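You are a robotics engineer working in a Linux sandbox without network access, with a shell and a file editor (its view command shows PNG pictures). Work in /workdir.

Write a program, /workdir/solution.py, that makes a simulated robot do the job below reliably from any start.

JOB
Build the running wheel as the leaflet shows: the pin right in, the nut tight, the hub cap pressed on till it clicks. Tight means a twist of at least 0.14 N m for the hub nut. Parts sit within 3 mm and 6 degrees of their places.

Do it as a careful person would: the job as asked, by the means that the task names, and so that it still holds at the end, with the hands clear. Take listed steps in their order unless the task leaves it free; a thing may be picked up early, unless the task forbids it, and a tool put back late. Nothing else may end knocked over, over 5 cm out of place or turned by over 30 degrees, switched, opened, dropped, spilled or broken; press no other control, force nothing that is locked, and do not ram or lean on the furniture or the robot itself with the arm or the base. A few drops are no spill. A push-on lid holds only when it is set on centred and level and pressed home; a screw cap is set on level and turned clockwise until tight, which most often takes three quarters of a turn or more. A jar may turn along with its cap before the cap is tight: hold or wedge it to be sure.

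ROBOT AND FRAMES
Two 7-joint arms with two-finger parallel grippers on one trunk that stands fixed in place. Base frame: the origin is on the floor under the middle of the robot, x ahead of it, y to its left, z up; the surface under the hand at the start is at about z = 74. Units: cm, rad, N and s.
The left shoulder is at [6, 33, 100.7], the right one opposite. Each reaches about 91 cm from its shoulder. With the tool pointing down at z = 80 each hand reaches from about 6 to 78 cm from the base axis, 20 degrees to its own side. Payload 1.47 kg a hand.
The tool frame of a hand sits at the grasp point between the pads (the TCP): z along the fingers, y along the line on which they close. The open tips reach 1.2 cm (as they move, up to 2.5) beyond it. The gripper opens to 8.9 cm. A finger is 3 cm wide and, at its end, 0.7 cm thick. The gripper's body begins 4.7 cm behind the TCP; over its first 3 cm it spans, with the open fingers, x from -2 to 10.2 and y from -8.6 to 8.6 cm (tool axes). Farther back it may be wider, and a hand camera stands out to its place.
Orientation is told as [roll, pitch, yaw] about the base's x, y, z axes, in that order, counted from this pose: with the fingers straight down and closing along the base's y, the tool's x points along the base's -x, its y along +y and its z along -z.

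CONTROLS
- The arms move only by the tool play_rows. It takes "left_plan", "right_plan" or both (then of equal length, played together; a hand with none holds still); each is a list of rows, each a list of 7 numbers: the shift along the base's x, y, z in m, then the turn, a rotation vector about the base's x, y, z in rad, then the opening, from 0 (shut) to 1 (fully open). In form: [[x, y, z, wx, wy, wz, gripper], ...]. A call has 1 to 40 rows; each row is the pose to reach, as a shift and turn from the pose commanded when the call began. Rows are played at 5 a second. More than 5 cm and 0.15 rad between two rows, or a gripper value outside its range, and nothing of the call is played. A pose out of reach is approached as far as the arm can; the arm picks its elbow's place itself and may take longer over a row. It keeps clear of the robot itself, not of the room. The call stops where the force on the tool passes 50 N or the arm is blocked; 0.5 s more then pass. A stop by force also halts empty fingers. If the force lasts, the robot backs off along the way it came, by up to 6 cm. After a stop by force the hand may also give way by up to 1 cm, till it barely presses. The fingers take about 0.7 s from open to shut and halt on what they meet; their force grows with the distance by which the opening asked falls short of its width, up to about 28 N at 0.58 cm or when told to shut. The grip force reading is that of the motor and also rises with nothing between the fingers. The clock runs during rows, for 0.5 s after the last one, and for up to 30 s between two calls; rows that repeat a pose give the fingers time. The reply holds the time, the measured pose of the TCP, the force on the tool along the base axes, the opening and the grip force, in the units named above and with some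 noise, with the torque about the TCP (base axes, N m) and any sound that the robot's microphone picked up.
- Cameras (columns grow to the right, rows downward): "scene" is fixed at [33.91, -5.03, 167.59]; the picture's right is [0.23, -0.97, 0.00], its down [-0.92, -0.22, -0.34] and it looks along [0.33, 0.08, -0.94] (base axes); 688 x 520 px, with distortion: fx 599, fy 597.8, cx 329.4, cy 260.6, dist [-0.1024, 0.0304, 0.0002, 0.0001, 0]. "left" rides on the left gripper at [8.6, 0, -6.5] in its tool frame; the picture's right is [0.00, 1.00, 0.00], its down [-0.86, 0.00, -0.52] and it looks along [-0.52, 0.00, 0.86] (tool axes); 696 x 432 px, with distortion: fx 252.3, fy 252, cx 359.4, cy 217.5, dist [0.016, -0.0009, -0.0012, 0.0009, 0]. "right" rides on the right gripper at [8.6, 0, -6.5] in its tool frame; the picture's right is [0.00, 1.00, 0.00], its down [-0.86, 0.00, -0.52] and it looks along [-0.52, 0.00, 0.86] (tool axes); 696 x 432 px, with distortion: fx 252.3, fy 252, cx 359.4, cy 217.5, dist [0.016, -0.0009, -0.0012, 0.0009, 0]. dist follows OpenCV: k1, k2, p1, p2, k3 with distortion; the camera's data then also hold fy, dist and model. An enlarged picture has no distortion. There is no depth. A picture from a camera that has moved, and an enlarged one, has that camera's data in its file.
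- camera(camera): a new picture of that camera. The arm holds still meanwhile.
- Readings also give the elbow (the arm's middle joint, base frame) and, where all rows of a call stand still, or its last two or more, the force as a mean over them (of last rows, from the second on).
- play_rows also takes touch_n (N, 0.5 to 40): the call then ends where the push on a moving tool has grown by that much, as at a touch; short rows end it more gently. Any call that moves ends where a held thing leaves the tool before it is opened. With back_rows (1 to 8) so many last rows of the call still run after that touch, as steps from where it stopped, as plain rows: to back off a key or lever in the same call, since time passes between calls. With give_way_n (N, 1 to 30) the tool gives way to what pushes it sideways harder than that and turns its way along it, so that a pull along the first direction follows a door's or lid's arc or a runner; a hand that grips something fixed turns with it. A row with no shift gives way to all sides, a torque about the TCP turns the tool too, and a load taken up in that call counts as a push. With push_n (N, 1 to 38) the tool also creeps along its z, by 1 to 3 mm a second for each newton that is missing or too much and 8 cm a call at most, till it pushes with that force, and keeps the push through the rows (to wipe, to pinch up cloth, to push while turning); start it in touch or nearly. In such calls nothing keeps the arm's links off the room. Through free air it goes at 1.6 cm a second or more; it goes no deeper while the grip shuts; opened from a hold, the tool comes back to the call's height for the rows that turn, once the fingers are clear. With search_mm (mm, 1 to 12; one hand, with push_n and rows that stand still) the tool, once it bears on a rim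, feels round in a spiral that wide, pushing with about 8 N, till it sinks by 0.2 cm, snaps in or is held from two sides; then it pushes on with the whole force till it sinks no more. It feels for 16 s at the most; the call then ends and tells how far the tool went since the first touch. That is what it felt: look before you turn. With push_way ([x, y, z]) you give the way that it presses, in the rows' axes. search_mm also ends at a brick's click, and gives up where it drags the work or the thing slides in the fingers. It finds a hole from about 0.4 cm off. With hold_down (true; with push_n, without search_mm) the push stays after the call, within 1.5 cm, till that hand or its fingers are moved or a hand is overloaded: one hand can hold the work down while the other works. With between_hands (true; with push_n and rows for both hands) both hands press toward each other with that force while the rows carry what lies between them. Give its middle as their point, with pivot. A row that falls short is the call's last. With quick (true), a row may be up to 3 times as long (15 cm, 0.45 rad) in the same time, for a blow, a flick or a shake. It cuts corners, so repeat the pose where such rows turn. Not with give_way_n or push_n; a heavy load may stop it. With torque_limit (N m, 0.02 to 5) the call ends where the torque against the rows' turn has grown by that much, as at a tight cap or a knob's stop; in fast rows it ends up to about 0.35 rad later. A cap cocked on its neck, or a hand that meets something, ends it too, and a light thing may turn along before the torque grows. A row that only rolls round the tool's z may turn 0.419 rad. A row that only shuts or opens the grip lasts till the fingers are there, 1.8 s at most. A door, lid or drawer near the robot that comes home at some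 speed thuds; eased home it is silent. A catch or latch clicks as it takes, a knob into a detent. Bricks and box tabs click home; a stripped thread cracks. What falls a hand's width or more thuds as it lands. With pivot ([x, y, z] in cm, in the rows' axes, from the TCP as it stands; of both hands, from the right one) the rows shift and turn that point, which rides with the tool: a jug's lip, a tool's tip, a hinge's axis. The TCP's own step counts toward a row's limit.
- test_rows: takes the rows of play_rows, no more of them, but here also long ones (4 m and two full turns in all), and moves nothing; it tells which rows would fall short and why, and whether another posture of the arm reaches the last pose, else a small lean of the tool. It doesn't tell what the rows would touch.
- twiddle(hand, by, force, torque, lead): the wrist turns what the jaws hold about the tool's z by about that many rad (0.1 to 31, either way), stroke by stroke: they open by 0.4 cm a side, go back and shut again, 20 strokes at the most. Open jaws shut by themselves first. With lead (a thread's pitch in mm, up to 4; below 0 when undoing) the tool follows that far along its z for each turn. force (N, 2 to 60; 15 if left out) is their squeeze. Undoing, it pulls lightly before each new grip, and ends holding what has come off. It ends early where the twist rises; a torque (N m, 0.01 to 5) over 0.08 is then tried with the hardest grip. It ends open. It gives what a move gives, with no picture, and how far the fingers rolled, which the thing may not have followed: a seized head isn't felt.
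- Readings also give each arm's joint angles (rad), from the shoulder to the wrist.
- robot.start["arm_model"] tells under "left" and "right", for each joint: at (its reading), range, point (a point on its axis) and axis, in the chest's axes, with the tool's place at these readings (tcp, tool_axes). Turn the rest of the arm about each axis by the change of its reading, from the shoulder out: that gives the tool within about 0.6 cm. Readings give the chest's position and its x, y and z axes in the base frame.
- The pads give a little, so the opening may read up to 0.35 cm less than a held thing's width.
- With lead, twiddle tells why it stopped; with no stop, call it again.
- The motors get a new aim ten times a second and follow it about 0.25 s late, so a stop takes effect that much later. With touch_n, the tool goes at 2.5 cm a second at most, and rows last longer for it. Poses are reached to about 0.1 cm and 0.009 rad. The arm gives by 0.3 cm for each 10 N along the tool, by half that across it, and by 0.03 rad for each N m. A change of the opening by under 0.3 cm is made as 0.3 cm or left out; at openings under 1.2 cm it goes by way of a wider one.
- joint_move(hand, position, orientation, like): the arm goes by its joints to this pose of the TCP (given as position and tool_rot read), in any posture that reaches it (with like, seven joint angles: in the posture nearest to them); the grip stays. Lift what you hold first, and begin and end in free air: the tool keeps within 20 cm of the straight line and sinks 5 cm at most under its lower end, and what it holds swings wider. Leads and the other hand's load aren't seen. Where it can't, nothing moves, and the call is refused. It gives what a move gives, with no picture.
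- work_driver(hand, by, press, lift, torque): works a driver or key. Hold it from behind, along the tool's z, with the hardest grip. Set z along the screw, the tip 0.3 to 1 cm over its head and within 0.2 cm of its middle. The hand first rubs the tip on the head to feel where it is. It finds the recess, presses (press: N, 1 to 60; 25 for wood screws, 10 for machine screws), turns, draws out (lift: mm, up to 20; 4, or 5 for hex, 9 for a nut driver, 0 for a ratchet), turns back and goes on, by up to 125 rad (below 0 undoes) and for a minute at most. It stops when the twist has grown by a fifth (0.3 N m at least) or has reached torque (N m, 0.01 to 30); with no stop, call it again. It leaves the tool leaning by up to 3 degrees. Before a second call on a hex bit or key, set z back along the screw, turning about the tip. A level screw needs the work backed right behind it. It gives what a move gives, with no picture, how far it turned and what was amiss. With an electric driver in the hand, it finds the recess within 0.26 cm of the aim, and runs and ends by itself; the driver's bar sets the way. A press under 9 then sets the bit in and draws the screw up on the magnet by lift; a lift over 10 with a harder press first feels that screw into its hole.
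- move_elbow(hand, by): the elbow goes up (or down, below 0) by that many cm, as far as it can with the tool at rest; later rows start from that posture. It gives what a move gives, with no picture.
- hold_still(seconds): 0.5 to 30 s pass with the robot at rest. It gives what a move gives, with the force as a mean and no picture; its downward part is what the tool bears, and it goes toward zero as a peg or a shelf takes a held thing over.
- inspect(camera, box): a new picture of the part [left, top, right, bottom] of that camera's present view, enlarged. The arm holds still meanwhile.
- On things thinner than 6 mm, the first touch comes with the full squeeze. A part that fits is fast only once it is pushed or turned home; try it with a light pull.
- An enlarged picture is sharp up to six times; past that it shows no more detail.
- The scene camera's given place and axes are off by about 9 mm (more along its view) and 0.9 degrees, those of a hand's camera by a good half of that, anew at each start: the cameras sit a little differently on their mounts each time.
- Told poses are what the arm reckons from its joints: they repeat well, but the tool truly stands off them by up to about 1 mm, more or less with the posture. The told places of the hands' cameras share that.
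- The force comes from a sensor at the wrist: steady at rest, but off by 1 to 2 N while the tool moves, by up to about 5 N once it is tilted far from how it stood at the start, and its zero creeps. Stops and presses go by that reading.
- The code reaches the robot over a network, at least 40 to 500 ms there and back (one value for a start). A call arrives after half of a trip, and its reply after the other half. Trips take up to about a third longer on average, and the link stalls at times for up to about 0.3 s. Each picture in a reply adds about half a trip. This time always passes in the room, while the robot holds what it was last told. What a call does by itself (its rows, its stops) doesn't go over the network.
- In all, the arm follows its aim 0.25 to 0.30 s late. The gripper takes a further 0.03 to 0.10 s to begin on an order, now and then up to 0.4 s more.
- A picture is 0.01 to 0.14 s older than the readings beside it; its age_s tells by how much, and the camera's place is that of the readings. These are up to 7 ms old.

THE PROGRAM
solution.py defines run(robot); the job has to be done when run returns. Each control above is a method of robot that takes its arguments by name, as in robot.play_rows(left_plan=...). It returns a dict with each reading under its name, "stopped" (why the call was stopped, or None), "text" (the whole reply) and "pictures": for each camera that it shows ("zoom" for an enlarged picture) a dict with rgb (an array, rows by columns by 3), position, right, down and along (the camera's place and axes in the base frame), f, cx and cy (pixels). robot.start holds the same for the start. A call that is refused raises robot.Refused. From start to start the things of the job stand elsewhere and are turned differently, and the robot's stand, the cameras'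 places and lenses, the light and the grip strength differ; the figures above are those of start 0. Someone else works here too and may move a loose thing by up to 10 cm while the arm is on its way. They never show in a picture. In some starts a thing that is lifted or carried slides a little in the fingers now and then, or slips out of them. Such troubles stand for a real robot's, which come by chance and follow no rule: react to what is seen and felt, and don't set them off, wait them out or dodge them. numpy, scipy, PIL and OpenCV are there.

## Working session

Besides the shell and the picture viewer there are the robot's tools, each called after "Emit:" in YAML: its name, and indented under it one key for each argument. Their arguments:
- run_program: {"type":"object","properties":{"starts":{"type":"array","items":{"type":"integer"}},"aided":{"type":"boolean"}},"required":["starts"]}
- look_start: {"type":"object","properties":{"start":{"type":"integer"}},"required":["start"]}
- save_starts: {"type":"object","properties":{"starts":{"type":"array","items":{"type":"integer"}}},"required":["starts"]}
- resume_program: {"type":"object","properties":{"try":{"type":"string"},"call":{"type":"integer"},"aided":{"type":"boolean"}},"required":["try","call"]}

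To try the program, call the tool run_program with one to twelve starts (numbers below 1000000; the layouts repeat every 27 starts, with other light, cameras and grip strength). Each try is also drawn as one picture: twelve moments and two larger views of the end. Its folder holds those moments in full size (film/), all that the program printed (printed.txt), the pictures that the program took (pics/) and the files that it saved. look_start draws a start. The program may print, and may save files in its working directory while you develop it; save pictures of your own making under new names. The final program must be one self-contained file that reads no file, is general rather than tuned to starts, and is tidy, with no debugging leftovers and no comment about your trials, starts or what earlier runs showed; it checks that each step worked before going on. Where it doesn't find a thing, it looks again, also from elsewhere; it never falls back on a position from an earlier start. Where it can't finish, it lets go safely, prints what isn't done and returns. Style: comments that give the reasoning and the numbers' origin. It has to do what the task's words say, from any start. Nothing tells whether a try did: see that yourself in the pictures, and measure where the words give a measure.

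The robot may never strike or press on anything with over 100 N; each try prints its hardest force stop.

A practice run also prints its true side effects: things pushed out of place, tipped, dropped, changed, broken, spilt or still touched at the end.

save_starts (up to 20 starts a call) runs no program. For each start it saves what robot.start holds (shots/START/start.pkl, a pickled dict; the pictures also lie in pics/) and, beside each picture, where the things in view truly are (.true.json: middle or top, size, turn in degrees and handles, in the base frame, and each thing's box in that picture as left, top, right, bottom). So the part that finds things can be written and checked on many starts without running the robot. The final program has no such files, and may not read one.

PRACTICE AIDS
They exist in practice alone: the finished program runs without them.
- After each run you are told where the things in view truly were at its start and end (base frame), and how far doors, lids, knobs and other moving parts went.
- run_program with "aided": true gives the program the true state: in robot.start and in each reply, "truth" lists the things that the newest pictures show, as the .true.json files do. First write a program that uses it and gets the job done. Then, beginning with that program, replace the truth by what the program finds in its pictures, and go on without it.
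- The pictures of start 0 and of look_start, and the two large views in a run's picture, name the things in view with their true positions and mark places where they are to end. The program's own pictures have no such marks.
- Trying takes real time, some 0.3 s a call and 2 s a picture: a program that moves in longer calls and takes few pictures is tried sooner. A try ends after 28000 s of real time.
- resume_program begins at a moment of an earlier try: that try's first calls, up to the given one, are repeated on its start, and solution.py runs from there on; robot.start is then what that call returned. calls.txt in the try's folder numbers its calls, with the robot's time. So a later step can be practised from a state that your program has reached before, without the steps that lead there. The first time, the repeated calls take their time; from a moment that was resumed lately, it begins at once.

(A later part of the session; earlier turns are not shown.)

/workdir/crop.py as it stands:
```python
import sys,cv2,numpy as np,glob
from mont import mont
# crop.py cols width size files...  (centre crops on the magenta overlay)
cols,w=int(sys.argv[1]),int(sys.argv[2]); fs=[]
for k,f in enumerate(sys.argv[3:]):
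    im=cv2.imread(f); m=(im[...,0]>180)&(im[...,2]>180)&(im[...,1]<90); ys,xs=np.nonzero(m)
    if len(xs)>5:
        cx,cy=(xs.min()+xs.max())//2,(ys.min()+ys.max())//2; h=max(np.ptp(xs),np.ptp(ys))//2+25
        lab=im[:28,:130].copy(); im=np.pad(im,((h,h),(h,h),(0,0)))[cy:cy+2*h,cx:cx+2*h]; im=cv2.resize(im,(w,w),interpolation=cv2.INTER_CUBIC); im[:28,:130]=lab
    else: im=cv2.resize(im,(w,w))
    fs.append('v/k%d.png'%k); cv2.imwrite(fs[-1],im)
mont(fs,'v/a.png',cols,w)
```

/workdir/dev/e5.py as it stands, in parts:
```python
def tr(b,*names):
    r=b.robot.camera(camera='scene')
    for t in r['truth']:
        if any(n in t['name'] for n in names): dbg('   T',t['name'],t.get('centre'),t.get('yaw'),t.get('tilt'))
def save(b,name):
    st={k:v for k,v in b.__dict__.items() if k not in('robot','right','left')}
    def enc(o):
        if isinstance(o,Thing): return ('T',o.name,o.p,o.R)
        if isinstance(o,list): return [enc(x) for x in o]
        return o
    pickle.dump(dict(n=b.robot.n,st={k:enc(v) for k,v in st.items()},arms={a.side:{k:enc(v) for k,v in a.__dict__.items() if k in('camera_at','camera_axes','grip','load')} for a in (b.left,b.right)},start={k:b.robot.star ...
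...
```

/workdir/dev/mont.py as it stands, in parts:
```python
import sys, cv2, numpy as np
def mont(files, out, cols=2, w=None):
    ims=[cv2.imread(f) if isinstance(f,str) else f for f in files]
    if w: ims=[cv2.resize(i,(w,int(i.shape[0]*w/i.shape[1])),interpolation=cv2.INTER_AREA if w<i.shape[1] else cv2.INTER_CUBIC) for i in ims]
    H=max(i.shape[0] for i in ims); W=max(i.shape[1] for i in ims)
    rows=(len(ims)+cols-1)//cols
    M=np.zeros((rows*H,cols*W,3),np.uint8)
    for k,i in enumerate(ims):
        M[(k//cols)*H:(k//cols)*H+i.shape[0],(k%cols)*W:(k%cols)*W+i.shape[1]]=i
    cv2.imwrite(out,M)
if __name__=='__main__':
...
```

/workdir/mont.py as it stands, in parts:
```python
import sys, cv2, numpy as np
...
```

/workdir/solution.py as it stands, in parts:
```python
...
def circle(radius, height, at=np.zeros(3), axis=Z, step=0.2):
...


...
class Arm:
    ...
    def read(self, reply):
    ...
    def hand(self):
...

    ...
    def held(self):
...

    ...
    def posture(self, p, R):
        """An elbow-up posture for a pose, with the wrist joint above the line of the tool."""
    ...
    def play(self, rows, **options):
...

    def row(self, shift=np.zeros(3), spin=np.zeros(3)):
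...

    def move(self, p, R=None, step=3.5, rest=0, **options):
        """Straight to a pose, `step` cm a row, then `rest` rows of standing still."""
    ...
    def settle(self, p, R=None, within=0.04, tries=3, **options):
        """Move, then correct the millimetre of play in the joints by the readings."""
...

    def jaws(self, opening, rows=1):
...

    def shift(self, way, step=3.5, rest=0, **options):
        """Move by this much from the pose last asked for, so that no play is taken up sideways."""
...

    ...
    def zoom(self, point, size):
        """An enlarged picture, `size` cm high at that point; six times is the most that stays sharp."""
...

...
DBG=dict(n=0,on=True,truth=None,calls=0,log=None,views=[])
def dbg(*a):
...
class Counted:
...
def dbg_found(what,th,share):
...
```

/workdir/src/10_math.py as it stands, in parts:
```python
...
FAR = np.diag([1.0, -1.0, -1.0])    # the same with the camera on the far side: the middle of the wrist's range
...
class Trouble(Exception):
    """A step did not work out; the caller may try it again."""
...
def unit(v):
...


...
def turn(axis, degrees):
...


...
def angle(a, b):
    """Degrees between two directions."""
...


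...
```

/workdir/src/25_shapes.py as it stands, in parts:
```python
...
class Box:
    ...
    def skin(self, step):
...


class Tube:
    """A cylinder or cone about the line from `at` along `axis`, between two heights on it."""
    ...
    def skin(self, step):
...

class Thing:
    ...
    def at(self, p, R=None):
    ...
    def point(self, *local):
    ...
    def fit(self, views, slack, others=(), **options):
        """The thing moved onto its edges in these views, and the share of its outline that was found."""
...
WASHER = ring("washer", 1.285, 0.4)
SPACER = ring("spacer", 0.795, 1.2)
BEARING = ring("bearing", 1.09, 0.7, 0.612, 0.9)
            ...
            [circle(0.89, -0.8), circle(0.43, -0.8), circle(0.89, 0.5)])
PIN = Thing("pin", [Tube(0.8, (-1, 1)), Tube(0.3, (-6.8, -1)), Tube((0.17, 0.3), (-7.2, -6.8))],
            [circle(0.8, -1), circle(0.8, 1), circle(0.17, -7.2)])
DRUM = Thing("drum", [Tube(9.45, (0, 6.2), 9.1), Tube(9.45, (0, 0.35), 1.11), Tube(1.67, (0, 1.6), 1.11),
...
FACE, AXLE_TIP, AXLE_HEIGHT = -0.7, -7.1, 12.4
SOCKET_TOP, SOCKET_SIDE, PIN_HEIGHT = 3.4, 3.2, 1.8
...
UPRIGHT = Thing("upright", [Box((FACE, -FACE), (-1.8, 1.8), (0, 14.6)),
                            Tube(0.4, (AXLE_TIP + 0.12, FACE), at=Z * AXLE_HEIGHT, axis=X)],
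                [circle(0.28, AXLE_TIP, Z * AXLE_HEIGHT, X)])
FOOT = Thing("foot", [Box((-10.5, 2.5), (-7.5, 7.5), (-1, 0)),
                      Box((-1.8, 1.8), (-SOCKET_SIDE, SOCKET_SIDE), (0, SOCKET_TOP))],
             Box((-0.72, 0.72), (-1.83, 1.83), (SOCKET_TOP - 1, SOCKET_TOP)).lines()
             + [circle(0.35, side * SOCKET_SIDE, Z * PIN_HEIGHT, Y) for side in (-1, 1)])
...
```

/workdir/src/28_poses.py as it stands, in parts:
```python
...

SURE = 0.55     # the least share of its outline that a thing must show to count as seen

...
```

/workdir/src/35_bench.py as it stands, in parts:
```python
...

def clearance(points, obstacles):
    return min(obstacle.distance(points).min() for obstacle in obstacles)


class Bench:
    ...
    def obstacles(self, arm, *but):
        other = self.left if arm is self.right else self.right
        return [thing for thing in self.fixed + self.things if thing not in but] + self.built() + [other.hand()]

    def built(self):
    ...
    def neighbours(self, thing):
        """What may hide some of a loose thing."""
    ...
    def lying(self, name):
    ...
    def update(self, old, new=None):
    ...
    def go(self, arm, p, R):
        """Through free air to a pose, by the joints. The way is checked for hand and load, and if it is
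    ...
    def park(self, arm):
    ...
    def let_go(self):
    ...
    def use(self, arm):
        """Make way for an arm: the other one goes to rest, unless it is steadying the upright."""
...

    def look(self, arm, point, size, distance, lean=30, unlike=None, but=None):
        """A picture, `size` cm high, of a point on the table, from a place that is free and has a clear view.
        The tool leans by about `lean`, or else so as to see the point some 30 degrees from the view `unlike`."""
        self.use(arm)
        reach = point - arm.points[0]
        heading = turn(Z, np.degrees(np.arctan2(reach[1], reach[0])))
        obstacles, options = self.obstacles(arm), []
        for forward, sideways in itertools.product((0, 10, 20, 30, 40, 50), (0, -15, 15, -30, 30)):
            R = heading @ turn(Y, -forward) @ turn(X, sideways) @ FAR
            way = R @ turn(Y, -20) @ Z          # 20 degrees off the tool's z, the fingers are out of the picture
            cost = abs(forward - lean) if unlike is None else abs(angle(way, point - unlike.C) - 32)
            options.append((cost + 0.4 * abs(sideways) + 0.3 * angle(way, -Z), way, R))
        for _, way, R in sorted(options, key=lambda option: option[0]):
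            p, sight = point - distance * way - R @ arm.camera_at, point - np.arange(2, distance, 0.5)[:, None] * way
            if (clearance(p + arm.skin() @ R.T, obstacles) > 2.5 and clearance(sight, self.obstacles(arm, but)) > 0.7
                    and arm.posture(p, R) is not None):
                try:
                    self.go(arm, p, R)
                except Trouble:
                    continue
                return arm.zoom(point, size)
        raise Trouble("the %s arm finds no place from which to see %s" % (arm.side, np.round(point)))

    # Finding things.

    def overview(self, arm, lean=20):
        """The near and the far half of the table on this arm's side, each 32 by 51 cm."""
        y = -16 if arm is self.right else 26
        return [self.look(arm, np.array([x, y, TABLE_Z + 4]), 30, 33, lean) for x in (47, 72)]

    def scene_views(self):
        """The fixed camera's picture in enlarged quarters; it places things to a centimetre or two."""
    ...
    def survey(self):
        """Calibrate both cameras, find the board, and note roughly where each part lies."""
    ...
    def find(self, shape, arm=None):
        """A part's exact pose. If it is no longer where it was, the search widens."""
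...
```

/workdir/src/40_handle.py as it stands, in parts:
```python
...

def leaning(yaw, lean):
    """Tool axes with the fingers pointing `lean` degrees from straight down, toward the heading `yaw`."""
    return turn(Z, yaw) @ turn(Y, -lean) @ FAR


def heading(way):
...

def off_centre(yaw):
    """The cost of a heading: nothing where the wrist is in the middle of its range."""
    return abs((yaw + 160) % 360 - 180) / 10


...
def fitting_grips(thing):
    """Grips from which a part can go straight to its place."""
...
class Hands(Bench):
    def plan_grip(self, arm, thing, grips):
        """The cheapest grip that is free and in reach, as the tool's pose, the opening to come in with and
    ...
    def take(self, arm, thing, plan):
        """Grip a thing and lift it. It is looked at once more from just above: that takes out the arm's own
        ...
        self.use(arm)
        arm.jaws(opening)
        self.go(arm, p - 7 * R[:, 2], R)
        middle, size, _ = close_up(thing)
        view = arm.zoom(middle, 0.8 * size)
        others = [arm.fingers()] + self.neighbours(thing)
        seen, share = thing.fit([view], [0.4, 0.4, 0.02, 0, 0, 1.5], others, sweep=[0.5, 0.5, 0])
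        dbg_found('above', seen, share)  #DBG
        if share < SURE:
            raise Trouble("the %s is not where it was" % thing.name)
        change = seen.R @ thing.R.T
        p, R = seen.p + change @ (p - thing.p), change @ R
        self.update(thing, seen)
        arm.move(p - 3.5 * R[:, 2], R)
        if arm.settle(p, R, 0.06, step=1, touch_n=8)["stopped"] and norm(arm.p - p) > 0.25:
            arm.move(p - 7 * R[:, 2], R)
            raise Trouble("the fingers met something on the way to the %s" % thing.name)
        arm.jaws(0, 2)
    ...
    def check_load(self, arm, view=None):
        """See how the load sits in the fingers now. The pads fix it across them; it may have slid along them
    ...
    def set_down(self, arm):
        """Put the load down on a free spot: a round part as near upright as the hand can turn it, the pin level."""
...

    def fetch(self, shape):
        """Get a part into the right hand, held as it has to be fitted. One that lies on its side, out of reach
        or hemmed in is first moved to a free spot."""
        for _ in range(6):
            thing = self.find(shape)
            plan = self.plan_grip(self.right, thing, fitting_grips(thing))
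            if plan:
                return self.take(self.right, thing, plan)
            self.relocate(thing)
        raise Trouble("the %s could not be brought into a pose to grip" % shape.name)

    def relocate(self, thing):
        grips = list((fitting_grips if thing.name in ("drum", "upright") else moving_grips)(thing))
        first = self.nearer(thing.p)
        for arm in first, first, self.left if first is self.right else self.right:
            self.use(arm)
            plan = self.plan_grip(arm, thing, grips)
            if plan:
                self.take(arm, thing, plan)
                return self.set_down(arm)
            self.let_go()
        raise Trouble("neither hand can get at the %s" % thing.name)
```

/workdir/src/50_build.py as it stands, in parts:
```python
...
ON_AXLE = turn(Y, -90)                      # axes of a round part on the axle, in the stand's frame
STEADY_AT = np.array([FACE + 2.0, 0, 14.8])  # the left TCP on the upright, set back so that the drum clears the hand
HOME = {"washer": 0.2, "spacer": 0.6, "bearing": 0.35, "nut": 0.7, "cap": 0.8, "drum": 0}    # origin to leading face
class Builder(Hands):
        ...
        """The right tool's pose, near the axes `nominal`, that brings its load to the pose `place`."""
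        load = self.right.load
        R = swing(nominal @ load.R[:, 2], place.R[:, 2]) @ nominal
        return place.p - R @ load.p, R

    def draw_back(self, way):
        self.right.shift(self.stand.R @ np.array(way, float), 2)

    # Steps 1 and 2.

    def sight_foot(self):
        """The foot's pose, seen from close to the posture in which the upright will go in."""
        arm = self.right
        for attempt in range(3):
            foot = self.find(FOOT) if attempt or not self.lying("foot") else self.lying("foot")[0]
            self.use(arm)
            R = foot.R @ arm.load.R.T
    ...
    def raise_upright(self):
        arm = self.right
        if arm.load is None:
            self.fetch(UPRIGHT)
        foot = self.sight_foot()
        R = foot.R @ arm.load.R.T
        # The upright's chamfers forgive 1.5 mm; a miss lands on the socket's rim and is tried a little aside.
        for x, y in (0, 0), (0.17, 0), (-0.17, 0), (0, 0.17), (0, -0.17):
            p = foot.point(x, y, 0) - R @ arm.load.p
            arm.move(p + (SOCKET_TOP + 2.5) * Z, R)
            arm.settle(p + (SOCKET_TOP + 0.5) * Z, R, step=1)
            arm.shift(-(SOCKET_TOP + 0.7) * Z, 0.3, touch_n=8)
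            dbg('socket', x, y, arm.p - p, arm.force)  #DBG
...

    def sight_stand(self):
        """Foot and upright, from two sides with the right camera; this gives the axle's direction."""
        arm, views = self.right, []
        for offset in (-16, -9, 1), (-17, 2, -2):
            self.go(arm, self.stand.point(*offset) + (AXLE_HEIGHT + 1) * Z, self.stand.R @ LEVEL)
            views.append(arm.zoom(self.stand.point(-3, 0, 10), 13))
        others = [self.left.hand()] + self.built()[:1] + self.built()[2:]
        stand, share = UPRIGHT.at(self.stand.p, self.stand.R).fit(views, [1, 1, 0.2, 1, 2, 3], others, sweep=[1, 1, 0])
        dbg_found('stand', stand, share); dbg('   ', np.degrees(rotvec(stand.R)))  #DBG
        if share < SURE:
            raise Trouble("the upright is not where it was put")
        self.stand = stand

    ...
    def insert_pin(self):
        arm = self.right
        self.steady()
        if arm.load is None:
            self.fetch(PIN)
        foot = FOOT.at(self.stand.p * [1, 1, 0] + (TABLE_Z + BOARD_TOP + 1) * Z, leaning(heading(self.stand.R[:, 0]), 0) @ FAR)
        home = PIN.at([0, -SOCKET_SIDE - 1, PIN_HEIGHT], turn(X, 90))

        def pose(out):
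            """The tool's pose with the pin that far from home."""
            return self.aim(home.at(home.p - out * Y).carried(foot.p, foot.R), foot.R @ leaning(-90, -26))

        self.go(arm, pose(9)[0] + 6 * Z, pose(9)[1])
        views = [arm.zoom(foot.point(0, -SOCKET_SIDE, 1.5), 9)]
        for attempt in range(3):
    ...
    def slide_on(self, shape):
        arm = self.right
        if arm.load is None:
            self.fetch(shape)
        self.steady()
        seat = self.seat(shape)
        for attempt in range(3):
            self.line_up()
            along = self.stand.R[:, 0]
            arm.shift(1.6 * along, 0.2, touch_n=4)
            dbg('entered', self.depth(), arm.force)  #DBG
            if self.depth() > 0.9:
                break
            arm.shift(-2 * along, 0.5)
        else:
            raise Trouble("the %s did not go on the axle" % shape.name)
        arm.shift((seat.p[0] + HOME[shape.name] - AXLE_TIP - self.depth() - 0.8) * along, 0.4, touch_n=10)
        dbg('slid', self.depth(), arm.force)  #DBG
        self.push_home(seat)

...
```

```bash
cd /workdir; python3 - <<'EOF'
def sub(f,a,b,n=1):
    s=open(f).read(); assert s.count(a)>=1,(f,a); open(f,'w').write(s.replace(a,b) if n==0 else s.replace(a,b,n))
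sub('src/25_shapes.py','''[Tube(0.8, (-1, 1)), Tube(0.3, (-6.8, -1)), Tube((0.17, 0.3), (-7.2, -6.8))],
            [circle(0.8, -1), circle(0.8, 1), circle(0.17, -7.2)])''','''[Tube(0.78, (-1, 1)), Tube(0.3, (-6.8, -1)), Tube((0.17, 0.3), (-7.2, -6.8))],
            [circle(0.77, -1), circle(0.77, 0.98), circle(0.17, -7.2)])''')
sub('src/28_poses.py','''SURE = 0.55     # the least share of its outline that a thing must show to count as seen''','''SURE = 0.55     # the least share of its outline that a thing must show to count as found
THERE = 0.38    # and to count as still being where it was; bare table or board gives under 0.2''')
sub('src/40_handle.py','''        if share < SURE:
            raise Trouble("the %s is not where it was" % thing.name)''','''        if share < THERE:
            raise Trouble("the %s is not where it was" % thing.name)''')
f='src/35_bench.py'
sub(f,'''        return [thing for thing in self.fixed + self.things if thing not in but] + self.built() + [other.hand()]''',
'''        return ([thing for thing in self.fixed + self.things if thing not in but] + self.built()
                + [other.hand()] + ([] if other.load is None else [other.held()]))''')
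s=open(f).read()
a=s.index('    def look(self'); b=s.index('    # Finding things.')
s=s[:a]+'''    def peer(self, arm, point, size, distance, turns, but=None):
        """A picture of a point, `size` cm high there, with the first of these tool axes that is free and in
        reach and has a clear view."""
        obstacles, screens = self.obstacles(arm), self.obstacles(arm, but)
        for R in turns:
            way = R @ SIGHT
            p, sight = point - distance * way - R @ arm.camera_at, point - np.arange(3, distance, 0.5)[:, None] * way
            if (clearance(p + arm.skin() @ R.T, obstacles) > 2.5 and clearance(sight, screens) > 0.7
                    and arm.posture(p, R) is not None):
                try:
                    self.go(arm, p, R)
                except Trouble:
                    continue
                return arm.zoom(point, size)
        raise Trouble("the %s arm finds no place from which to see %s" % (arm.side, np.round(point)))

    def look(self, arm, point, size, distance, lean=30, unlike=None, but=None):
        """Peer down at the table, with the tool leaning by about `lean`, or else so as to see the point
        some 30 degrees from the view `unlike`."""
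        def cost(R):
            forward, sideways = np.degrees(np.arcsin(R[:, 2] @ outward[:, :2]))
            miss = forward - lean if unlike is None else angle(R @ SIGHT, point - unlike.C) - 32
            return abs(miss) + 0.4 * abs(sideways) + 0.3 * angle(R @ SIGHT, -Z)

        self.use(arm)
        outward = turn(Z, heading(point - arm.points[0]))
        turns = [outward @ turn(Y, -forward) @ turn(X, sideways) @ FAR
                 for forward in range(0, 51, 10) for sideways in (0, -15, 15, -30, 30)]
        return self.peer(arm, point, size, distance, sorted(turns, key=cost), but)

'''+s[b:]
s=s.replace('''def clearance(points''','''SIGHT = turn(Y, -20) @ Z    # the line of sight in the tool frame: that far off its z, the fingers are out of the picture


def clearance(points''')
open(f,'w').write(s)
# heading & leaning move to math
f='src/40_handle.py'; s=open(f).read()
a=s.index('def leaning('); b=s.index('def off_centre')
open('src/10_math.py','a').write('\n\n'+s[a:b].rstrip()+'\n')
s=s[:a]+s[b:]
a=s.index('    def fetch('); b=s.index('    def relocate(')
s=s[:a]+s[b:]
open(f,'w').write(s)

f='src/50_build.py'; s=open(f).read()
a=s.index('    # Steps 1 and 2.'); b=s.index('    def sight_stand(')
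s=s[:a]+'''    def fetch(self, shape):
        """Get a part into the right hand, held as it has to be fitted. One that lies on its side, out of reach
        or hemmed in is first moved to a free spot."""
        for _ in range(6):
            if self.right.load is not None:
                return
            thing = self.find(shape)
            plan = self.plan_grip(self.right, thing, fitting_grips(thing))
            if plan and self.stand and not self.holding:
                self.steady()
                plan = self.plan_grip(self.right, thing, fitting_grips(thing))
            if plan:
                self.take(self.right, thing, plan)
            else:
                self.relocate(thing)
        raise Trouble("the %s could not be brought into a pose to grip" % shape.name)

    # Steps 1 and 2.

    def sight_socket(self, foot):
        """With the upright hovering over the socket, the left camera sees both at once. Returns the foot's pose
        as the right arm reckons places, that is, told from the upright in its hand."""
        arm = self.right
        views = [self.peer(self.left, foot.point(0, 0, SOCKET_TOP + 1), 11, 24,
                           [leaning(yaw + more, lean) for lean in (60, 50, 40) for more in (0, 10)], foot)
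                 for yaw in (-90, -55)]
        upright, share = arm.held().fit(views, [0.4, 0.4, 0.4, 0.3, 0.5, 0.3], [foot, arm.hand()], sweep=[0.6] * 3)
        foot, share2 = foot.fit(views, [1, 1, 0.4, 0, 0, 3], [upright, arm.hand()] + self.neighbours(foot), sweep=[1.5, 1.5, 0])
        dbg_found('gap', upright, share); dbg_found('gap', foot, share2); dbg('   upright seen - held', upright.p - arm.held().p)  #DBG
        if min(share, share2) < THERE:
            raise Trouble("the socket was not seen under the upright")
        return foot.at(foot.p + arm.held().p - upright.p)

    def raise_upright(self):
        arm = self.right
        if arm.load is None:
            # What lies close behind the foot would be hard to get at once the upright stands.
            for thing in self.lying("spacer") + self.lying("nut") + self.lying("cap"):
                if any(foot.distance(thing.p) < 6 and thing.p[0] > foot.p[0] for foot in self.lying("foot")):
                    self.relocate(self.find(thing))
        foot = self.find(FOOT, arm)
        self.fetch(UPRIGHT)
        R = foot.R @ arm.load.R.T
        self.go(arm, foot.point(0, 0, SOCKET_TOP + 5) - R @ arm.load.p, R)
        self.check_load(arm)
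        R = foot.R @ arm.load.R.T
        arm.move(foot.point(0, 0, SOCKET_TOP + 1.5) - R @ arm.load.p, R, step=1.5, rest=2, touch_n=6)
        foot = self.update(foot, self.sight_socket(foot))
        self.park(self.left)
        R = foot.R @ arm.load.R.T
        # The upright's chamfers forgive about a millimetre; a miss lands on the socket's rim and is tried aside.
        for x, y in [(0, 0)] + ROUND:
            p = foot.point(0.13 * x, 0.13 * y, 0) - R @ arm.load.p
            arm.settle(p + (SOCKET_TOP + 0.5) * Z, R, step=0.5)
            arm.shift(-(SOCKET_TOP + 0.7) * Z, 0.3, touch_n=8)
            dbg('socket', x, y, arm.p - p, arm.force)  #DBG
            if arm.p[2] - p[2] < 0.5:
                break
            arm.move(p + (SOCKET_TOP + 1.2) * Z, R, step=0.5)
        else:
            raise Trouble("the upright did not go into the socket")
        # The foot is loose. If the left hand would not reach the upright, the stand is slid toward it.
        toward = unit((self.left.points[0] - foot.p) * [1, 1, 0])
        for distance in np.arange(0, 15, 0.5):
            if self.left.posture(foot.point(*STEADY_AT) + distance * toward + 2.5 * Z, foot.R @ STEADY_AXES) is not None:
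                break
        if distance:
            arm.shift(0.25 * Z)
            arm.shift(distance * toward, 0.4, touch_n=15)
        dbg('slid', distance)  #DBG
        self.update(foot)
        self.stand, self.joined = foot.at(arm.held().p * [1, 1, 0] + foot.p[2] * Z), [FOOT, UPRIGHT]
        arm.load = None
        arm.jaws(6, 3)
        self.draw_back([-12, 0, 1])

    # The left hand keeps the loose stand from sliding and tipping while parts are pushed on.

    def steady(self):
        if self.holding:
            return
        arm = self.left
        self.park(self.right)
        if arm.load is not None:
            self.set_down(arm)
        arm.jaws(6)
        self.go(arm, self.stand.point(*STEADY_AT) + [-3, 1, 7], self.stand.R @ STEADY_AXES)
        view = arm.zoom(self.stand.point(-1, 0, 11), 12)
        upright, share = UPRIGHT.at(self.stand.p, self.stand.R).fit(
            [view], [1, 1, 0.03, 0.5, 0.5, 2], [arm.hand()] + self.built()[:1] + self.built()[2:], sweep=[1.5, 1.5, 0])
        dbg_found('steady', upright, share)  #DBG
        if share > SURE:
            self.stand = upright
        p, R = self.stand.point(*STEADY_AT), turn(Z, heading(self.stand.R[:, 0])) @ STEADY_AXES
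        arm.move(p + 2.5 * Z, R)
        arm.settle(p, R, 0.06, step=1, touch_n=10)
        arm.jaws(0, 2)
        self.holding = True
        if abs(arm.opening - 3.5) > 0.35:
            self.let_go()
            raise Trouble("the left hand did not get hold of the upright")
        arm.play([arm.row()] * 8, push_n=15, push_way=[0, 0, -1], hold_down=True)
        dbg('held', arm.p - p, arm.force)  #DBG
        self.sight_stand()

'''+s[b:]
s=s.replace('''STEADY_AT = np.array([FACE + 2.0, 0, 14.8])  # the left TCP on the upright, set back so that the drum clears the hand''',
'''# The left hand's pose on the upright: set back so that the drum clears it, and leaning a little for reach.
STEADY_AT, STEADY_AXES = np.array([FACE + 2.0, 0, 15.1]), leaning(0, 4)
ROUND = [(1, 0), (-1, 0), (0, 1), (0, -1), (1, 1), (-1, -1), (1, -1), (-1, 1)]''')
s=s.replace('''        self.steady()
        if arm.load is None:
            self.fetch(PIN)
''','''        self.fetch(PIN)
        self.steady()
''').replace('''        if arm.load is None:
            self.fetch(shape)
        self.steady()''','''        self.fetch(shape)
        self.steady()''')
open(f,'w').write(s)
EOF
cat > dev/e6.py <<'EOF'
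def run(robot):
    t0=time.time(); b=Builder(Counted(robot))
    try:
        b.survey(); save(b,'s0')
        b.raise_upright(); tr(b,'upright','foot'); save(b,'s1')
        b.insert_pin(); tr(b,'upright','foot','pin'); save(b,'s2')
        for s in WASHER,SPACER,BEARING: b.slide_on(s); tr(b,'upright',s.name); save(b,'s_'+s.name)
    except Exception: dbg(traceback.format_exc()); print('EXC')
    dbg('wall',time.time()-t0)
EOF
python3 build.py dev/e5.py dev/e6.py; python3 -c "exec(open('solution.py').read())"; nproc
```

```text
2
```

Emit:
run_program:
  starts: [32,27,7,4]
  aided: true

```text
start 32: the program ran to its end; ended at 72 s after 56 calls; force stops 0; side effects: runner upright is still touched; picture: runs/024_start32/film.png
truly, at the start (base frame, cm): wheel upright middle [63.7, -4.2, 79.8], turned -90.0 degrees; locking pin middle [46.0, -3.7, 74.6], turned -69.0 degrees; nylon washer middle [70.5, -12.2, 75.9], turned -90.0 degrees; nylon washer middle [70.5, -18.7, 75.9], turned -90.0 degrees; axle spacer middle [59.5, -9.4, 75.5], turned -85.0 degrees; ball bearing middle [64.5, -12.2, 76.0], turned -90.0 degrees; ball bearing middle [64.5, -18.7, 76.0], turned -90.0 degrees; wheel drum middle [59.3, 31.0, 78.0], turned 89.0 degrees; hub nut middle [60.3, -20.9, 75.6], turned -16.0 degrees; hub cap middle [45.2, -21.5, 74.8], turned -89.0 degrees; blue t-shirt middle [73.2, -38.7, 77.5], its own corners (two of the hem, then the upper outer ends) [[65.5, -39.4, 74.5], [72.7, -38.5, 74.5], [78.3, -48.8, 74.5], [67.8, -31.2, 74.5]], the middle of its top edge [81.8, -41.1, 74.9], 20% lying open; laundry basket middle [73.0, -40.0, 78.0], turned -90.0 degrees; running wheel work board middle [63.0, 9.3, 75.1], turned -90.0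 degrees; wheel foot middle [64.0, 9.3, 77.1], turned -90.0 degrees
truly, at the end (base frame, cm): wheel upright middle [65.2, 9.2, 88.1], turned -90.0 degrees; locking pin middle [46.0, -3.7, 74.6], turned -69.0 degrees; nylon washer middle [70.5, -12.2, 75.9], turned -90.0 degrees; nylon washer middle [70.5, -18.7, 75.9], turned -90.0 degrees; axle spacer middle [59.5, -9.4, 75.5], turned -85.0 degrees; ball bearing middle [64.5, -12.2, 76.0], turned -90.0 degrees; ball bearing middle [64.5, -18.7, 76.0], turned -90.0 degrees; wheel drum middle [59.3, 31.0, 78.0], turned 89.0 degrees; hub nut middle [60.3, -20.9, 75.6], turned -16.0 degrees; hub cap middle [45.2, -21.5, 74.8], turned -89.0 degrees; wheel foot middle [64.0, 9.3, 77.1], turned -90.0 degrees; running wheel work board middle [63.0, 9.3, 75.1], turned -90.0 degrees; leaflet middle [89.3, 8.1, 87.3], turned -90.0 degrees
EXC

start 27: the program ran to its end; ended at 109 s after 84 calls; force stops 0; side effects: runner upright is still touched; picture: runs/024_start27/film.png
truly, at the start (base frame, cm): wheel upright middle [63.7, -4.2, 79.8], turned -90.0 degrees; locking pin middle [47.1, -11.9, 74.6], turned -93.0 degrees; nylon washer middle [70.5, -12.2, 75.9], turned -90.0 degrees; nylon washer middle [70.5, -18.7, 75.9], turned -90.0 degrees; axle spacer middle [73.9, 11.4, 75.5], turned -72.0 degrees; ball bearing middle [64.5, -12.2, 76.0], turned -90.0 degrees; ball bearing middle [64.5, -18.7, 76.0], turned -90.0 degrees; wheel drum middle [64.1, 28.3, 78.0], turned -91.0 degrees; hub nut middle [57.0, -24.4, 75.6], turned -70.0 degrees; hub cap middle [48.8, -19.9, 75.7], turned 75.0 degrees; running wheel work board middle [63.0, 9.3, 75.1], turned -90.0 degrees; wheel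 foot middle [64.0, 9.3, 77.1], turned -90.0 degrees; blue t-shirt middle [73.2, -38.7, 77.5], its own corners (two of the hem, then the upper outer ends) [[65.5, -39.4, 74.5], [72.7, -38.5, 74.5], [78.3, -48.8, 74.5], [67.8, -31.2, 74.5]], the middle of its top edge [81.8, -41.1, 74.9], 20% lying open; laundry basket middle [73.0, -40.0, 78.0], turned -90.0 degrees
truly, at the end (base frame, cm): wheel upright middle [64.6, 9.2, 88.2], turned -90.0 degrees; locking pin middle [47.1, -11.9, 74.6], turned -93.0 degrees; nylon washer middle [70.5, -12.2, 75.9], turned -90.0 degrees; nylon washer middle [70.5, -18.7, 75.9], turned -90.0 degrees; axle spacer middle [42.8, -4.7, 74.6], turned -86.0 degrees; ball bearing middle [64.5, -12.2, 76.0], turned -90.0 degrees; ball bearing middle [64.5, -18.7, 76.0], turned -90.0 degrees; wheel drum middle [64.1, 28.3, 78.0], turned -91.0 degrees; hub nut middle [57.0, -24.4, 75.6], turned -70.0 degrees; hub cap middle [48.8, -19.9, 75.7], turned 75.0 degrees; wheel foot middle [64.0, 9.3, 77.1], turned -90.0 degrees; running wheel work board middle [63.0, 9.3, 75.1], turned -90.0 degrees; leaflet middle [92.7, 13.1, 87.3], turned -89.0 degrees
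EXC

start 7: the program ran to its end; ended at 91 s after 58 calls; force stops 0; side effects: runner upright is still touched; picture: runs/024_start7/film.png
truly, at the start (base frame, cm): wheel upright middle [68.7, -9.2, 79.8], turned -90.0 degrees; locking pin middle [54.5, -16.6, 75.4], turned -33.0 degrees; nylon washer middle [75.5, -17.2, 75.9], turned -90.0 degrees; nylon washer middle [75.5, -23.7, 75.9], turned -90.0 degrees; axle spacer middle [80.6, -9.8, 75.5], turned 67.0 degrees; ball bearing middle [69.5, -17.2, 76.0], turned -90.0 degrees; ball bearing middle [69.5, -23.7, 76.0], turned -90.0 degrees; wheel drum middle [73.1, 26.9, 78.0], turned -167.0 degrees; hub nut middle [62.5, -29.4, 75.6], turned -77.0 degrees; hub cap middle [56.0, -31.6, 74.8], turned 92.0 degrees; running wheel work board middle [68.0, 4.3, 75.1], turned -90.0 degrees; wheel foot middle [69.0, 4.3, 77.1], turned -90.0 degrees
truly, at the end (base frame, cm): wheel upright middle [69.6, 4.3, 88.2], turned -90.0 degrees; locking pin middle [54.5, -16.6, 75.4], turned -33.0 degrees; nylon washer middle [75.5, -17.2, 75.9], turned -90.0 degrees; nylon washer middle [75.5, -23.7, 75.9], turned -90.0 degrees; axle spacer middle [80.6, -9.8, 75.5], turned 67.0 degrees; ball bearing middle [69.5, -17.2, 76.0], turned -90.0 degrees; ball bearing middle [69.5, -23.7, 76.0], turned -90.0 degrees; wheel drum middle [73.1, 26.9, 78.0], turned -167.0 degrees; hub nut middle [62.5, -29.4, 75.6], turned -77.0 degrees; hub cap middle [56.0, -31.6, 74.8], turned 92.0 degrees; wheel foot middle [69.0, 4.3, 77.1], turned -90.0 degrees; running wheel work board middle [68.0, 4.3, 75.1], turned -90.0 degrees; leaflet middle [96.5, 2.3, 87.3], turned -88.0 degrees
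EXC

start 4: the program ran to its end; ended at 133 s after 85 calls; force stops 0; side effects: runner upright is still touched; picture: runs/024_start4/film.png
truly, at the start (base frame, cm): wheel upright middle [63.7, -9.2, 79.8], turned -90.0 degrees; locking pin middle [51.8, -11.3, 76.1], turned -90.0 degrees; nylon washer middle [70.5, -17.2, 75.9], turned -90.0 degrees; nylon washer middle [70.5, -23.7, 75.9], turned -90.0 degrees; axle spacer middle [74.7, 0.2, 75.5], turned 60.0 degrees; ball bearing middle [64.5, -17.2, 76.0], turned -90.0 degrees; ball bearing middle [64.5, -23.7, 76.0], turned -90.0 degrees; wheel drum middle [67.1, 24.8, 78.0], turned -13.0 degrees; hub nut middle [56.9, -25.4, 75.6], turned -4.0 degrees; hub cap middle [44.9, -23.8, 74.8], turned 96.0 degrees; wheel foot middle [64.0, 4.3, 77.1], turned -90.0 degrees; running wheel work board middle [63.0, 4.3, 75.1], turned -90.0 degrees
truly, at the end (base frame, cm): wheel upright middle [64.7, 4.4, 88.0], turned -90.0 degrees; locking pin middle [51.8, -11.3, 76.1], turned -90.0 degrees; nylon washer middle [70.5, -17.2, 75.9], turned -90.0 degrees; nylon washer middle [70.5, -23.7, 75.9], turned -90.0 degrees; axle spacer middle [42.8, -9.6, 74.6], turned 3.0 degrees; ball bearing middle [64.5, -17.2, 76.0], turned -90.0 degrees; ball bearing middle [64.5, -23.7, 76.0], turned -90.0 degrees; wheel drum middle [67.1, 24.8, 78.0], turned -13.0 degrees; hub nut middle [56.9, -25.4, 75.6], turned -4.0 degrees; hub cap middle [44.9, -23.8, 74.8], turned 96.0 degrees; wheel foot middle [64.0, 4.3, 77.1], turned -90.0 degrees; running wheel work board middle [63.0, 4.3, 75.1], turned -90.0 degrees; leaflet middle [91.1, 10.0, 87.3], turned -86.0 degrees
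EXC
```

```bash
cd /workdir; sed -i "s/\^ \*\[~^\]\*\$/^ *[~^]*$\\\\|^  File\\\\|^    [a-zb]\\\\|Traceback\\\\|SAVED/" lg.sh; cat lg.sh; ./lg.sh 024
```

```text
#!/bin/bash
for d in runs/$1_start${2:-*}; do echo "== $d"; grep -v '\] go \|cal \[\|^ *[~^]*$' $d/log.txt | cut -c1-${3:-170}; done
== runs/024_start27
[22] board [62.88  9.37 74.9 ] [1. 0. 0.] 0.49
[22] survey drum(64,28) foot(68,9) upright(56,-4) pin(47,-15) nut(57,-24) washer(70,-19) washer(70,-12) bearing(64,-12) bearing(64,-19) cap(49,-20) spacer(74,12)
[28] true_up [ 70.39 -18.7   75.9 ] [ 70.43 -18.79  75.9 ] 1.00 0.88 [-0.2   0.07 -0.05]
[28] SAVED s0
[35] examine spacer [73.88 11.54 75.46] tilt 0.5 yaw 4.7 share 0.94 err [-0.02  0.14 -0.04] (true tilt 0 yaw -72.0)
[35] grip spacer z [ 0.  0. -1.] y [ 0.26 -0.97  0.  ] depth 0.42 gap 1.40
[39] above spacer [73.91 11.51 75.49] tilt 0.0 yaw 4.7 share 0.89 err [ 0.01  0.11 -0.01] (true tilt 0 yaw -72.0)
[48] load spacer [-0.07 -0.02  2.14] moved [-0.09 -0.02  0.06] turned [ 0.15 -2.08 -0.05] share 0.80 op 1.60
[60] examine foot [67.97  9.18 75.7 ] tilt 0.3 yaw -0.3 share 0.84 err [-0.03 -0.1  -0.22] (true tilt 0 yaw -90.0)
[66] examine upright [56.39 -4.27 76.8 ] tilt 91.4 yaw -0.2 share 0.76 err [ 0.07 -0.1   0.02] (true tilt 0 yaw -90.0)
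[66] grip upright z [ 0.17  0.   -0.98] y [-0. -1. -0.] depth 0.15 gap 1.40
[70] above upright [56.34 -4.24 76.6 ] tilt 90.0 yaw -0.2 share 0.75 err [-0.06 -0.07 -0.  ] (true tilt 0 yaw -90.0)
[79] load upright [-9.26  0.01  0.78] moved [0.01 0.01 0.05] turned [-0.04  0.21  0.04] share 0.63 op 3.60
[83] load upright [-9.32 -0.01  0.83] moved [-0.05 -0.02  0.05] turned [ 0.03 -0.73  0.08] share 0.74 op 3.60
[84] Traceback (most recent call last):
  File "solution.py", line 1517, in run
    b.raise_upright(); tr(b,'upright','foot'); save(b,'s1')
  File "solution.py", line 1226, in raise_upright
    foot = self.update(foot, self.sight_socket(foot))
  File "solution.py", line 1202, in sight_socket
    views = [self.peer(self.left, foot.point(0, 0, SOCKET_TOP + 1), 11, 24,
                       [leaning(yaw + more, lean) for lean in (60, 50, 40) for more in (0, 10)], foot)
  File "solution.py", line 826, in peer
    raise Trouble("the %s arm finds no place from which to see %s" % (arm.side, np.round(point)))
<run_path>.Trouble: the left arm finds no place from which to see [68.  9. 80.]
[84] wall 113.93
== runs/024_start32
[22] board [62.9  9.4 74.9] [ 1. -0.  0.] 0.40
[22] survey drum(59,31) foot(68,9) upright(56,-4) pin(47,-7) nut(60,-21) washer(71,-19) washer(71,-12) bearing(64,-12) bearing(64,-19) cap(45,-21) spacer(59,-10)
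[28] true_up [ 70.54 -18.71  75.9 ] [ 70.46 -18.7   75.9 ] 1.00 0.88 [ 0.07 -0.17 -0.05]
[28] SAVED s0
[34] examine foot [67.94  9.31 75.67] tilt 0.1 yaw 0.2 share 0.89 err [-0.06  0.   -0.23] (true tilt 0 yaw -90.0)
[40] examine upright [56.31 -4.23 76.89] tilt 91.7 yaw 0.2 share 0.77 err [ 0.   -0.01  0.07] (true tilt 0 yaw -90.0)
[40] grip upright z [ 0.17  0.   -0.98] y [ 0. -1. -0.] depth 0.15 gap 1.40
[44] above upright [56.33 -4.21 76.6 ] tilt 90.0 yaw 0.1 share 0.77 err [-0.07  0.   -0.  ] (true tilt 0 yaw -90.0)
[51] load upright [-9.25 -0.02  0.61] moved [-0.   -0.02 -0.09] turned [ 0.11 -1.16  0.  ] share 0.89 op 3.60
[55] load upright [-9.3  -0.03  0.64] moved [-0.05 -0.01  0.03] turned [-0.09  0.1   0.03] share 0.54 op 3.60
[55] load upright [-9.3  -0.02  0.65] moved [-0.05 -0.01  0.04] turned [-0.02  0.92 -0.04] share 0.60 op 3.60
[56] Traceback (most recent call last):
  File "solution.py", line 1517, in run
    b.raise_upright(); tr(b,'upright','foot'); save(b,'s1')
  File "solution.py", line 1226, in raise_upright
    foot = self.update(foot, self.sight_socket(foot))
  File "solution.py", line 1202, in sight_socket
    views = [self.peer(self.left, foot.point(0, 0, SOCKET_TOP + 1), 11, 24,
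                       [leaning(yaw + more, lean) for lean in (60, 50, 40) for more in (0, 10)], foot)
  File "solution.py", line 826, in peer
    raise Trouble("the %s arm finds no place from which to see %s" % (arm.side, np.round(point)))
<run_path>.Trouble: the left arm finds no place from which to see [68.  9. 80.]
[56] wall 79.94
== runs/024_start4
[22] board [62.87  4.42 74.9 ] [1. 0. 0.] 0.30
[22] survey drum(67,25) foot(68,4) upright(56,-9) pin(52,-14) nut(57,-25) washer(71,-24) washer(71,-17) bearing(64,-24) bearing(64,-17) cap(45,-24) spacer(75,0)
[28] true_up [ 70.5 -23.7  75.9] [ 70.46 -23.68  75.9 ] 0.99 0.86 [ 0.07 -0.09 -0.01]
[28] SAVED s0
[35] examine spacer [74.69  0.2  75.62] tilt 0.5 yaw -7.2 share 0.89 err [-0.01  0.    0.12] (true tilt 0 yaw 60.0)
[35] grip spacer z [ 0.33  0.09 -0.94] y [ 0.26 -0.97  0.  ] depth 0.12 gap 1.40
[39] above spacer [74.67  0.12 75.5 ] tilt 0.0 yaw -7.2 share 0.85 err [-0.03 -0.08 -0.  ] (true tilt 0 yaw 60.0)
[48] load spacer [-0.74  0.01  2.31] moved [0.02 0.01 0.01] turned [ 0.07 -1.85  0.03] share 0.82 op 1.57
[61] examine foot [67.94  4.33 75.62] tilt 0.2 yaw 0.1 share 0.88 err [-0.06  0.02 -0.29] (true tilt 0 yaw -90.0)
[67] examine upright [56.36 -9.17 76.93] tilt 91.7 yaw 0.2 share 0.75 err [0.05 0.04 0.11] (true tilt 0 yaw -90.0)
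[67] grip upright z [ 0.17  0.   -0.98] y [ 0. -1. -0.] depth 0.15 gap 1.40
[71] above upright [56.32 -9.24 76.6 ] tilt 90.0 yaw 0.1 share 0.74 err [-0.08 -0.04 -0.  ] (true tilt 0 yaw -90.0)
[80] load upright [-9.18 -0.02  0.83] moved [ 0.01 -0.02  0.08] turned [-0.11  0.2  -0.01] share 0.63 op 3.60
[84] load upright [-9.24 -0.03  0.89] moved [-0.06 -0.01  0.07] turned [ 0.04 -0.24  0.06] share 0.74 op 3.60
[85] Traceback (most recent call last):
  File "solution.py", line 1517, in run
    b.raise_upright(); tr(b,'upright','foot'); save(b,'s1')
  File "solution.py", line 1226, in raise_upright
    foot = self.update(foot, self.sight_socket(foot))
  File "solution.py", line 1202, in sight_socket
    views = [self.peer(self.left, foot.point(0, 0, SOCKET_TOP + 1), 11, 24,
                       [leaning(yaw + more, lean) for lean in (60, 50, 40) for more in (0, 10)], foot)
  File "solution.py", line 826, in peer
    raise Trouble("the %s arm finds no place from which to see %s" % (arm.side, np.round(point)))
<run_path>.Trouble: the left arm finds no place from which to see [68.  4. 80.]
[85] wall 153.79
== runs/024_start7
[22] board [67.77  4.15 74.9 ] [ 1.  0. -0.] 0.36
[22] survey drum(73,27) foot(73,4) upright(61,-9) pin(57,-18) nut(62,-29) washer(75,-17) washer(75,-24) bearing(69,-17) bearing(69,-24) cap(56,-31) spacer(80,-10)
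[28] true_up [ 75.27 -17.22  75.9 ] [ 75.38 -17.21  75.9 ] 1.00 1.00 [-0.04  0.24 -0.01]
[28] SAVED s0
[34] examine foot [72.93  4.3  75.61] tilt 0.1 yaw -0.0 share 0.88 err [-0.07  0.   -0.29] (true tilt 0 yaw -90.0)
[40] examine upright [61.38 -9.18 76.57] tilt 91.1 yaw -0.1 share 0.83 err [ 0.04  0.01 -0.17] (true tilt 0 yaw -90.0)
[40] grip upright z [ 0.17  0.   -0.98] y [-0. -1. -0.] depth 0.15 gap 1.40
[44] above upright [61.31 -9.18 76.59] tilt 90.0 yaw 0.1 share 0.70 err [-0.09  0.03 -0.01] (true tilt 0 yaw -90.0)
[53] load upright [-9.29 -0.01  0.76] moved [-0.03 -0.01  0.  ] turned [-0.22 -0.61 -0.1 ] share 0.94 op 3.59
[57] load upright [-9.31 -0.01  0.8 ] moved [-0.02 -0.01  0.03] turned [-0.02  0.    0.06] share 0.95 op 3.59
[58] Traceback (most recent call last):
  File "solution.py", line 1517, in run
    b.raise_upright(); tr(b,'upright','foot'); save(b,'s1')
  File "solution.py", line 1226, in raise_upright
    foot = self.update(foot, self.sight_socket(foot))
  File "solution.py", line 1202, in sight_socket
    views = [self.peer(self.left, foot.point(0, 0, SOCKET_TOP + 1), 11, 24,
                       [leaning(yaw + more, lean) for lean in (60, 50, 40) for more in (0, 10)], foot)
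  File "solution.py", line 826, in peer
    raise Trouble("the %s arm finds no place from which to see %s" % (arm.side, np.round(point)))
<run_path>.Trouble: the left arm finds no place from which to see [73.  4. 80.]
[58] wall 91.16
```

```bash
cd /workdir; cat > lg.sh <<'EOF'
#!/bin/bash
for d in runs/$1_start${2:-*}; do echo "== $d"; grep -v '\] go \|cal \[\|^ *[~^]*$\|^  File\|^    \|Traceback\|\] board\|\] survey\|\] true_up' $d/log.txt | awk -F'[][]' -v n=${4:-0} '($2+0>=n || $2=="")' | sed -E 's/ +/ /g; s/\(true tilt /(/' | cut -c1-${3:-170}; done
EOF
rm -f v/a.png; python3 crop.py 2 600 runs/024_start32/f051.jpg runs/024_start32/f055.jpg runs/024_start27/f079.jpg runs/024_start27/f083.jpg
```

```text
(no output)
```

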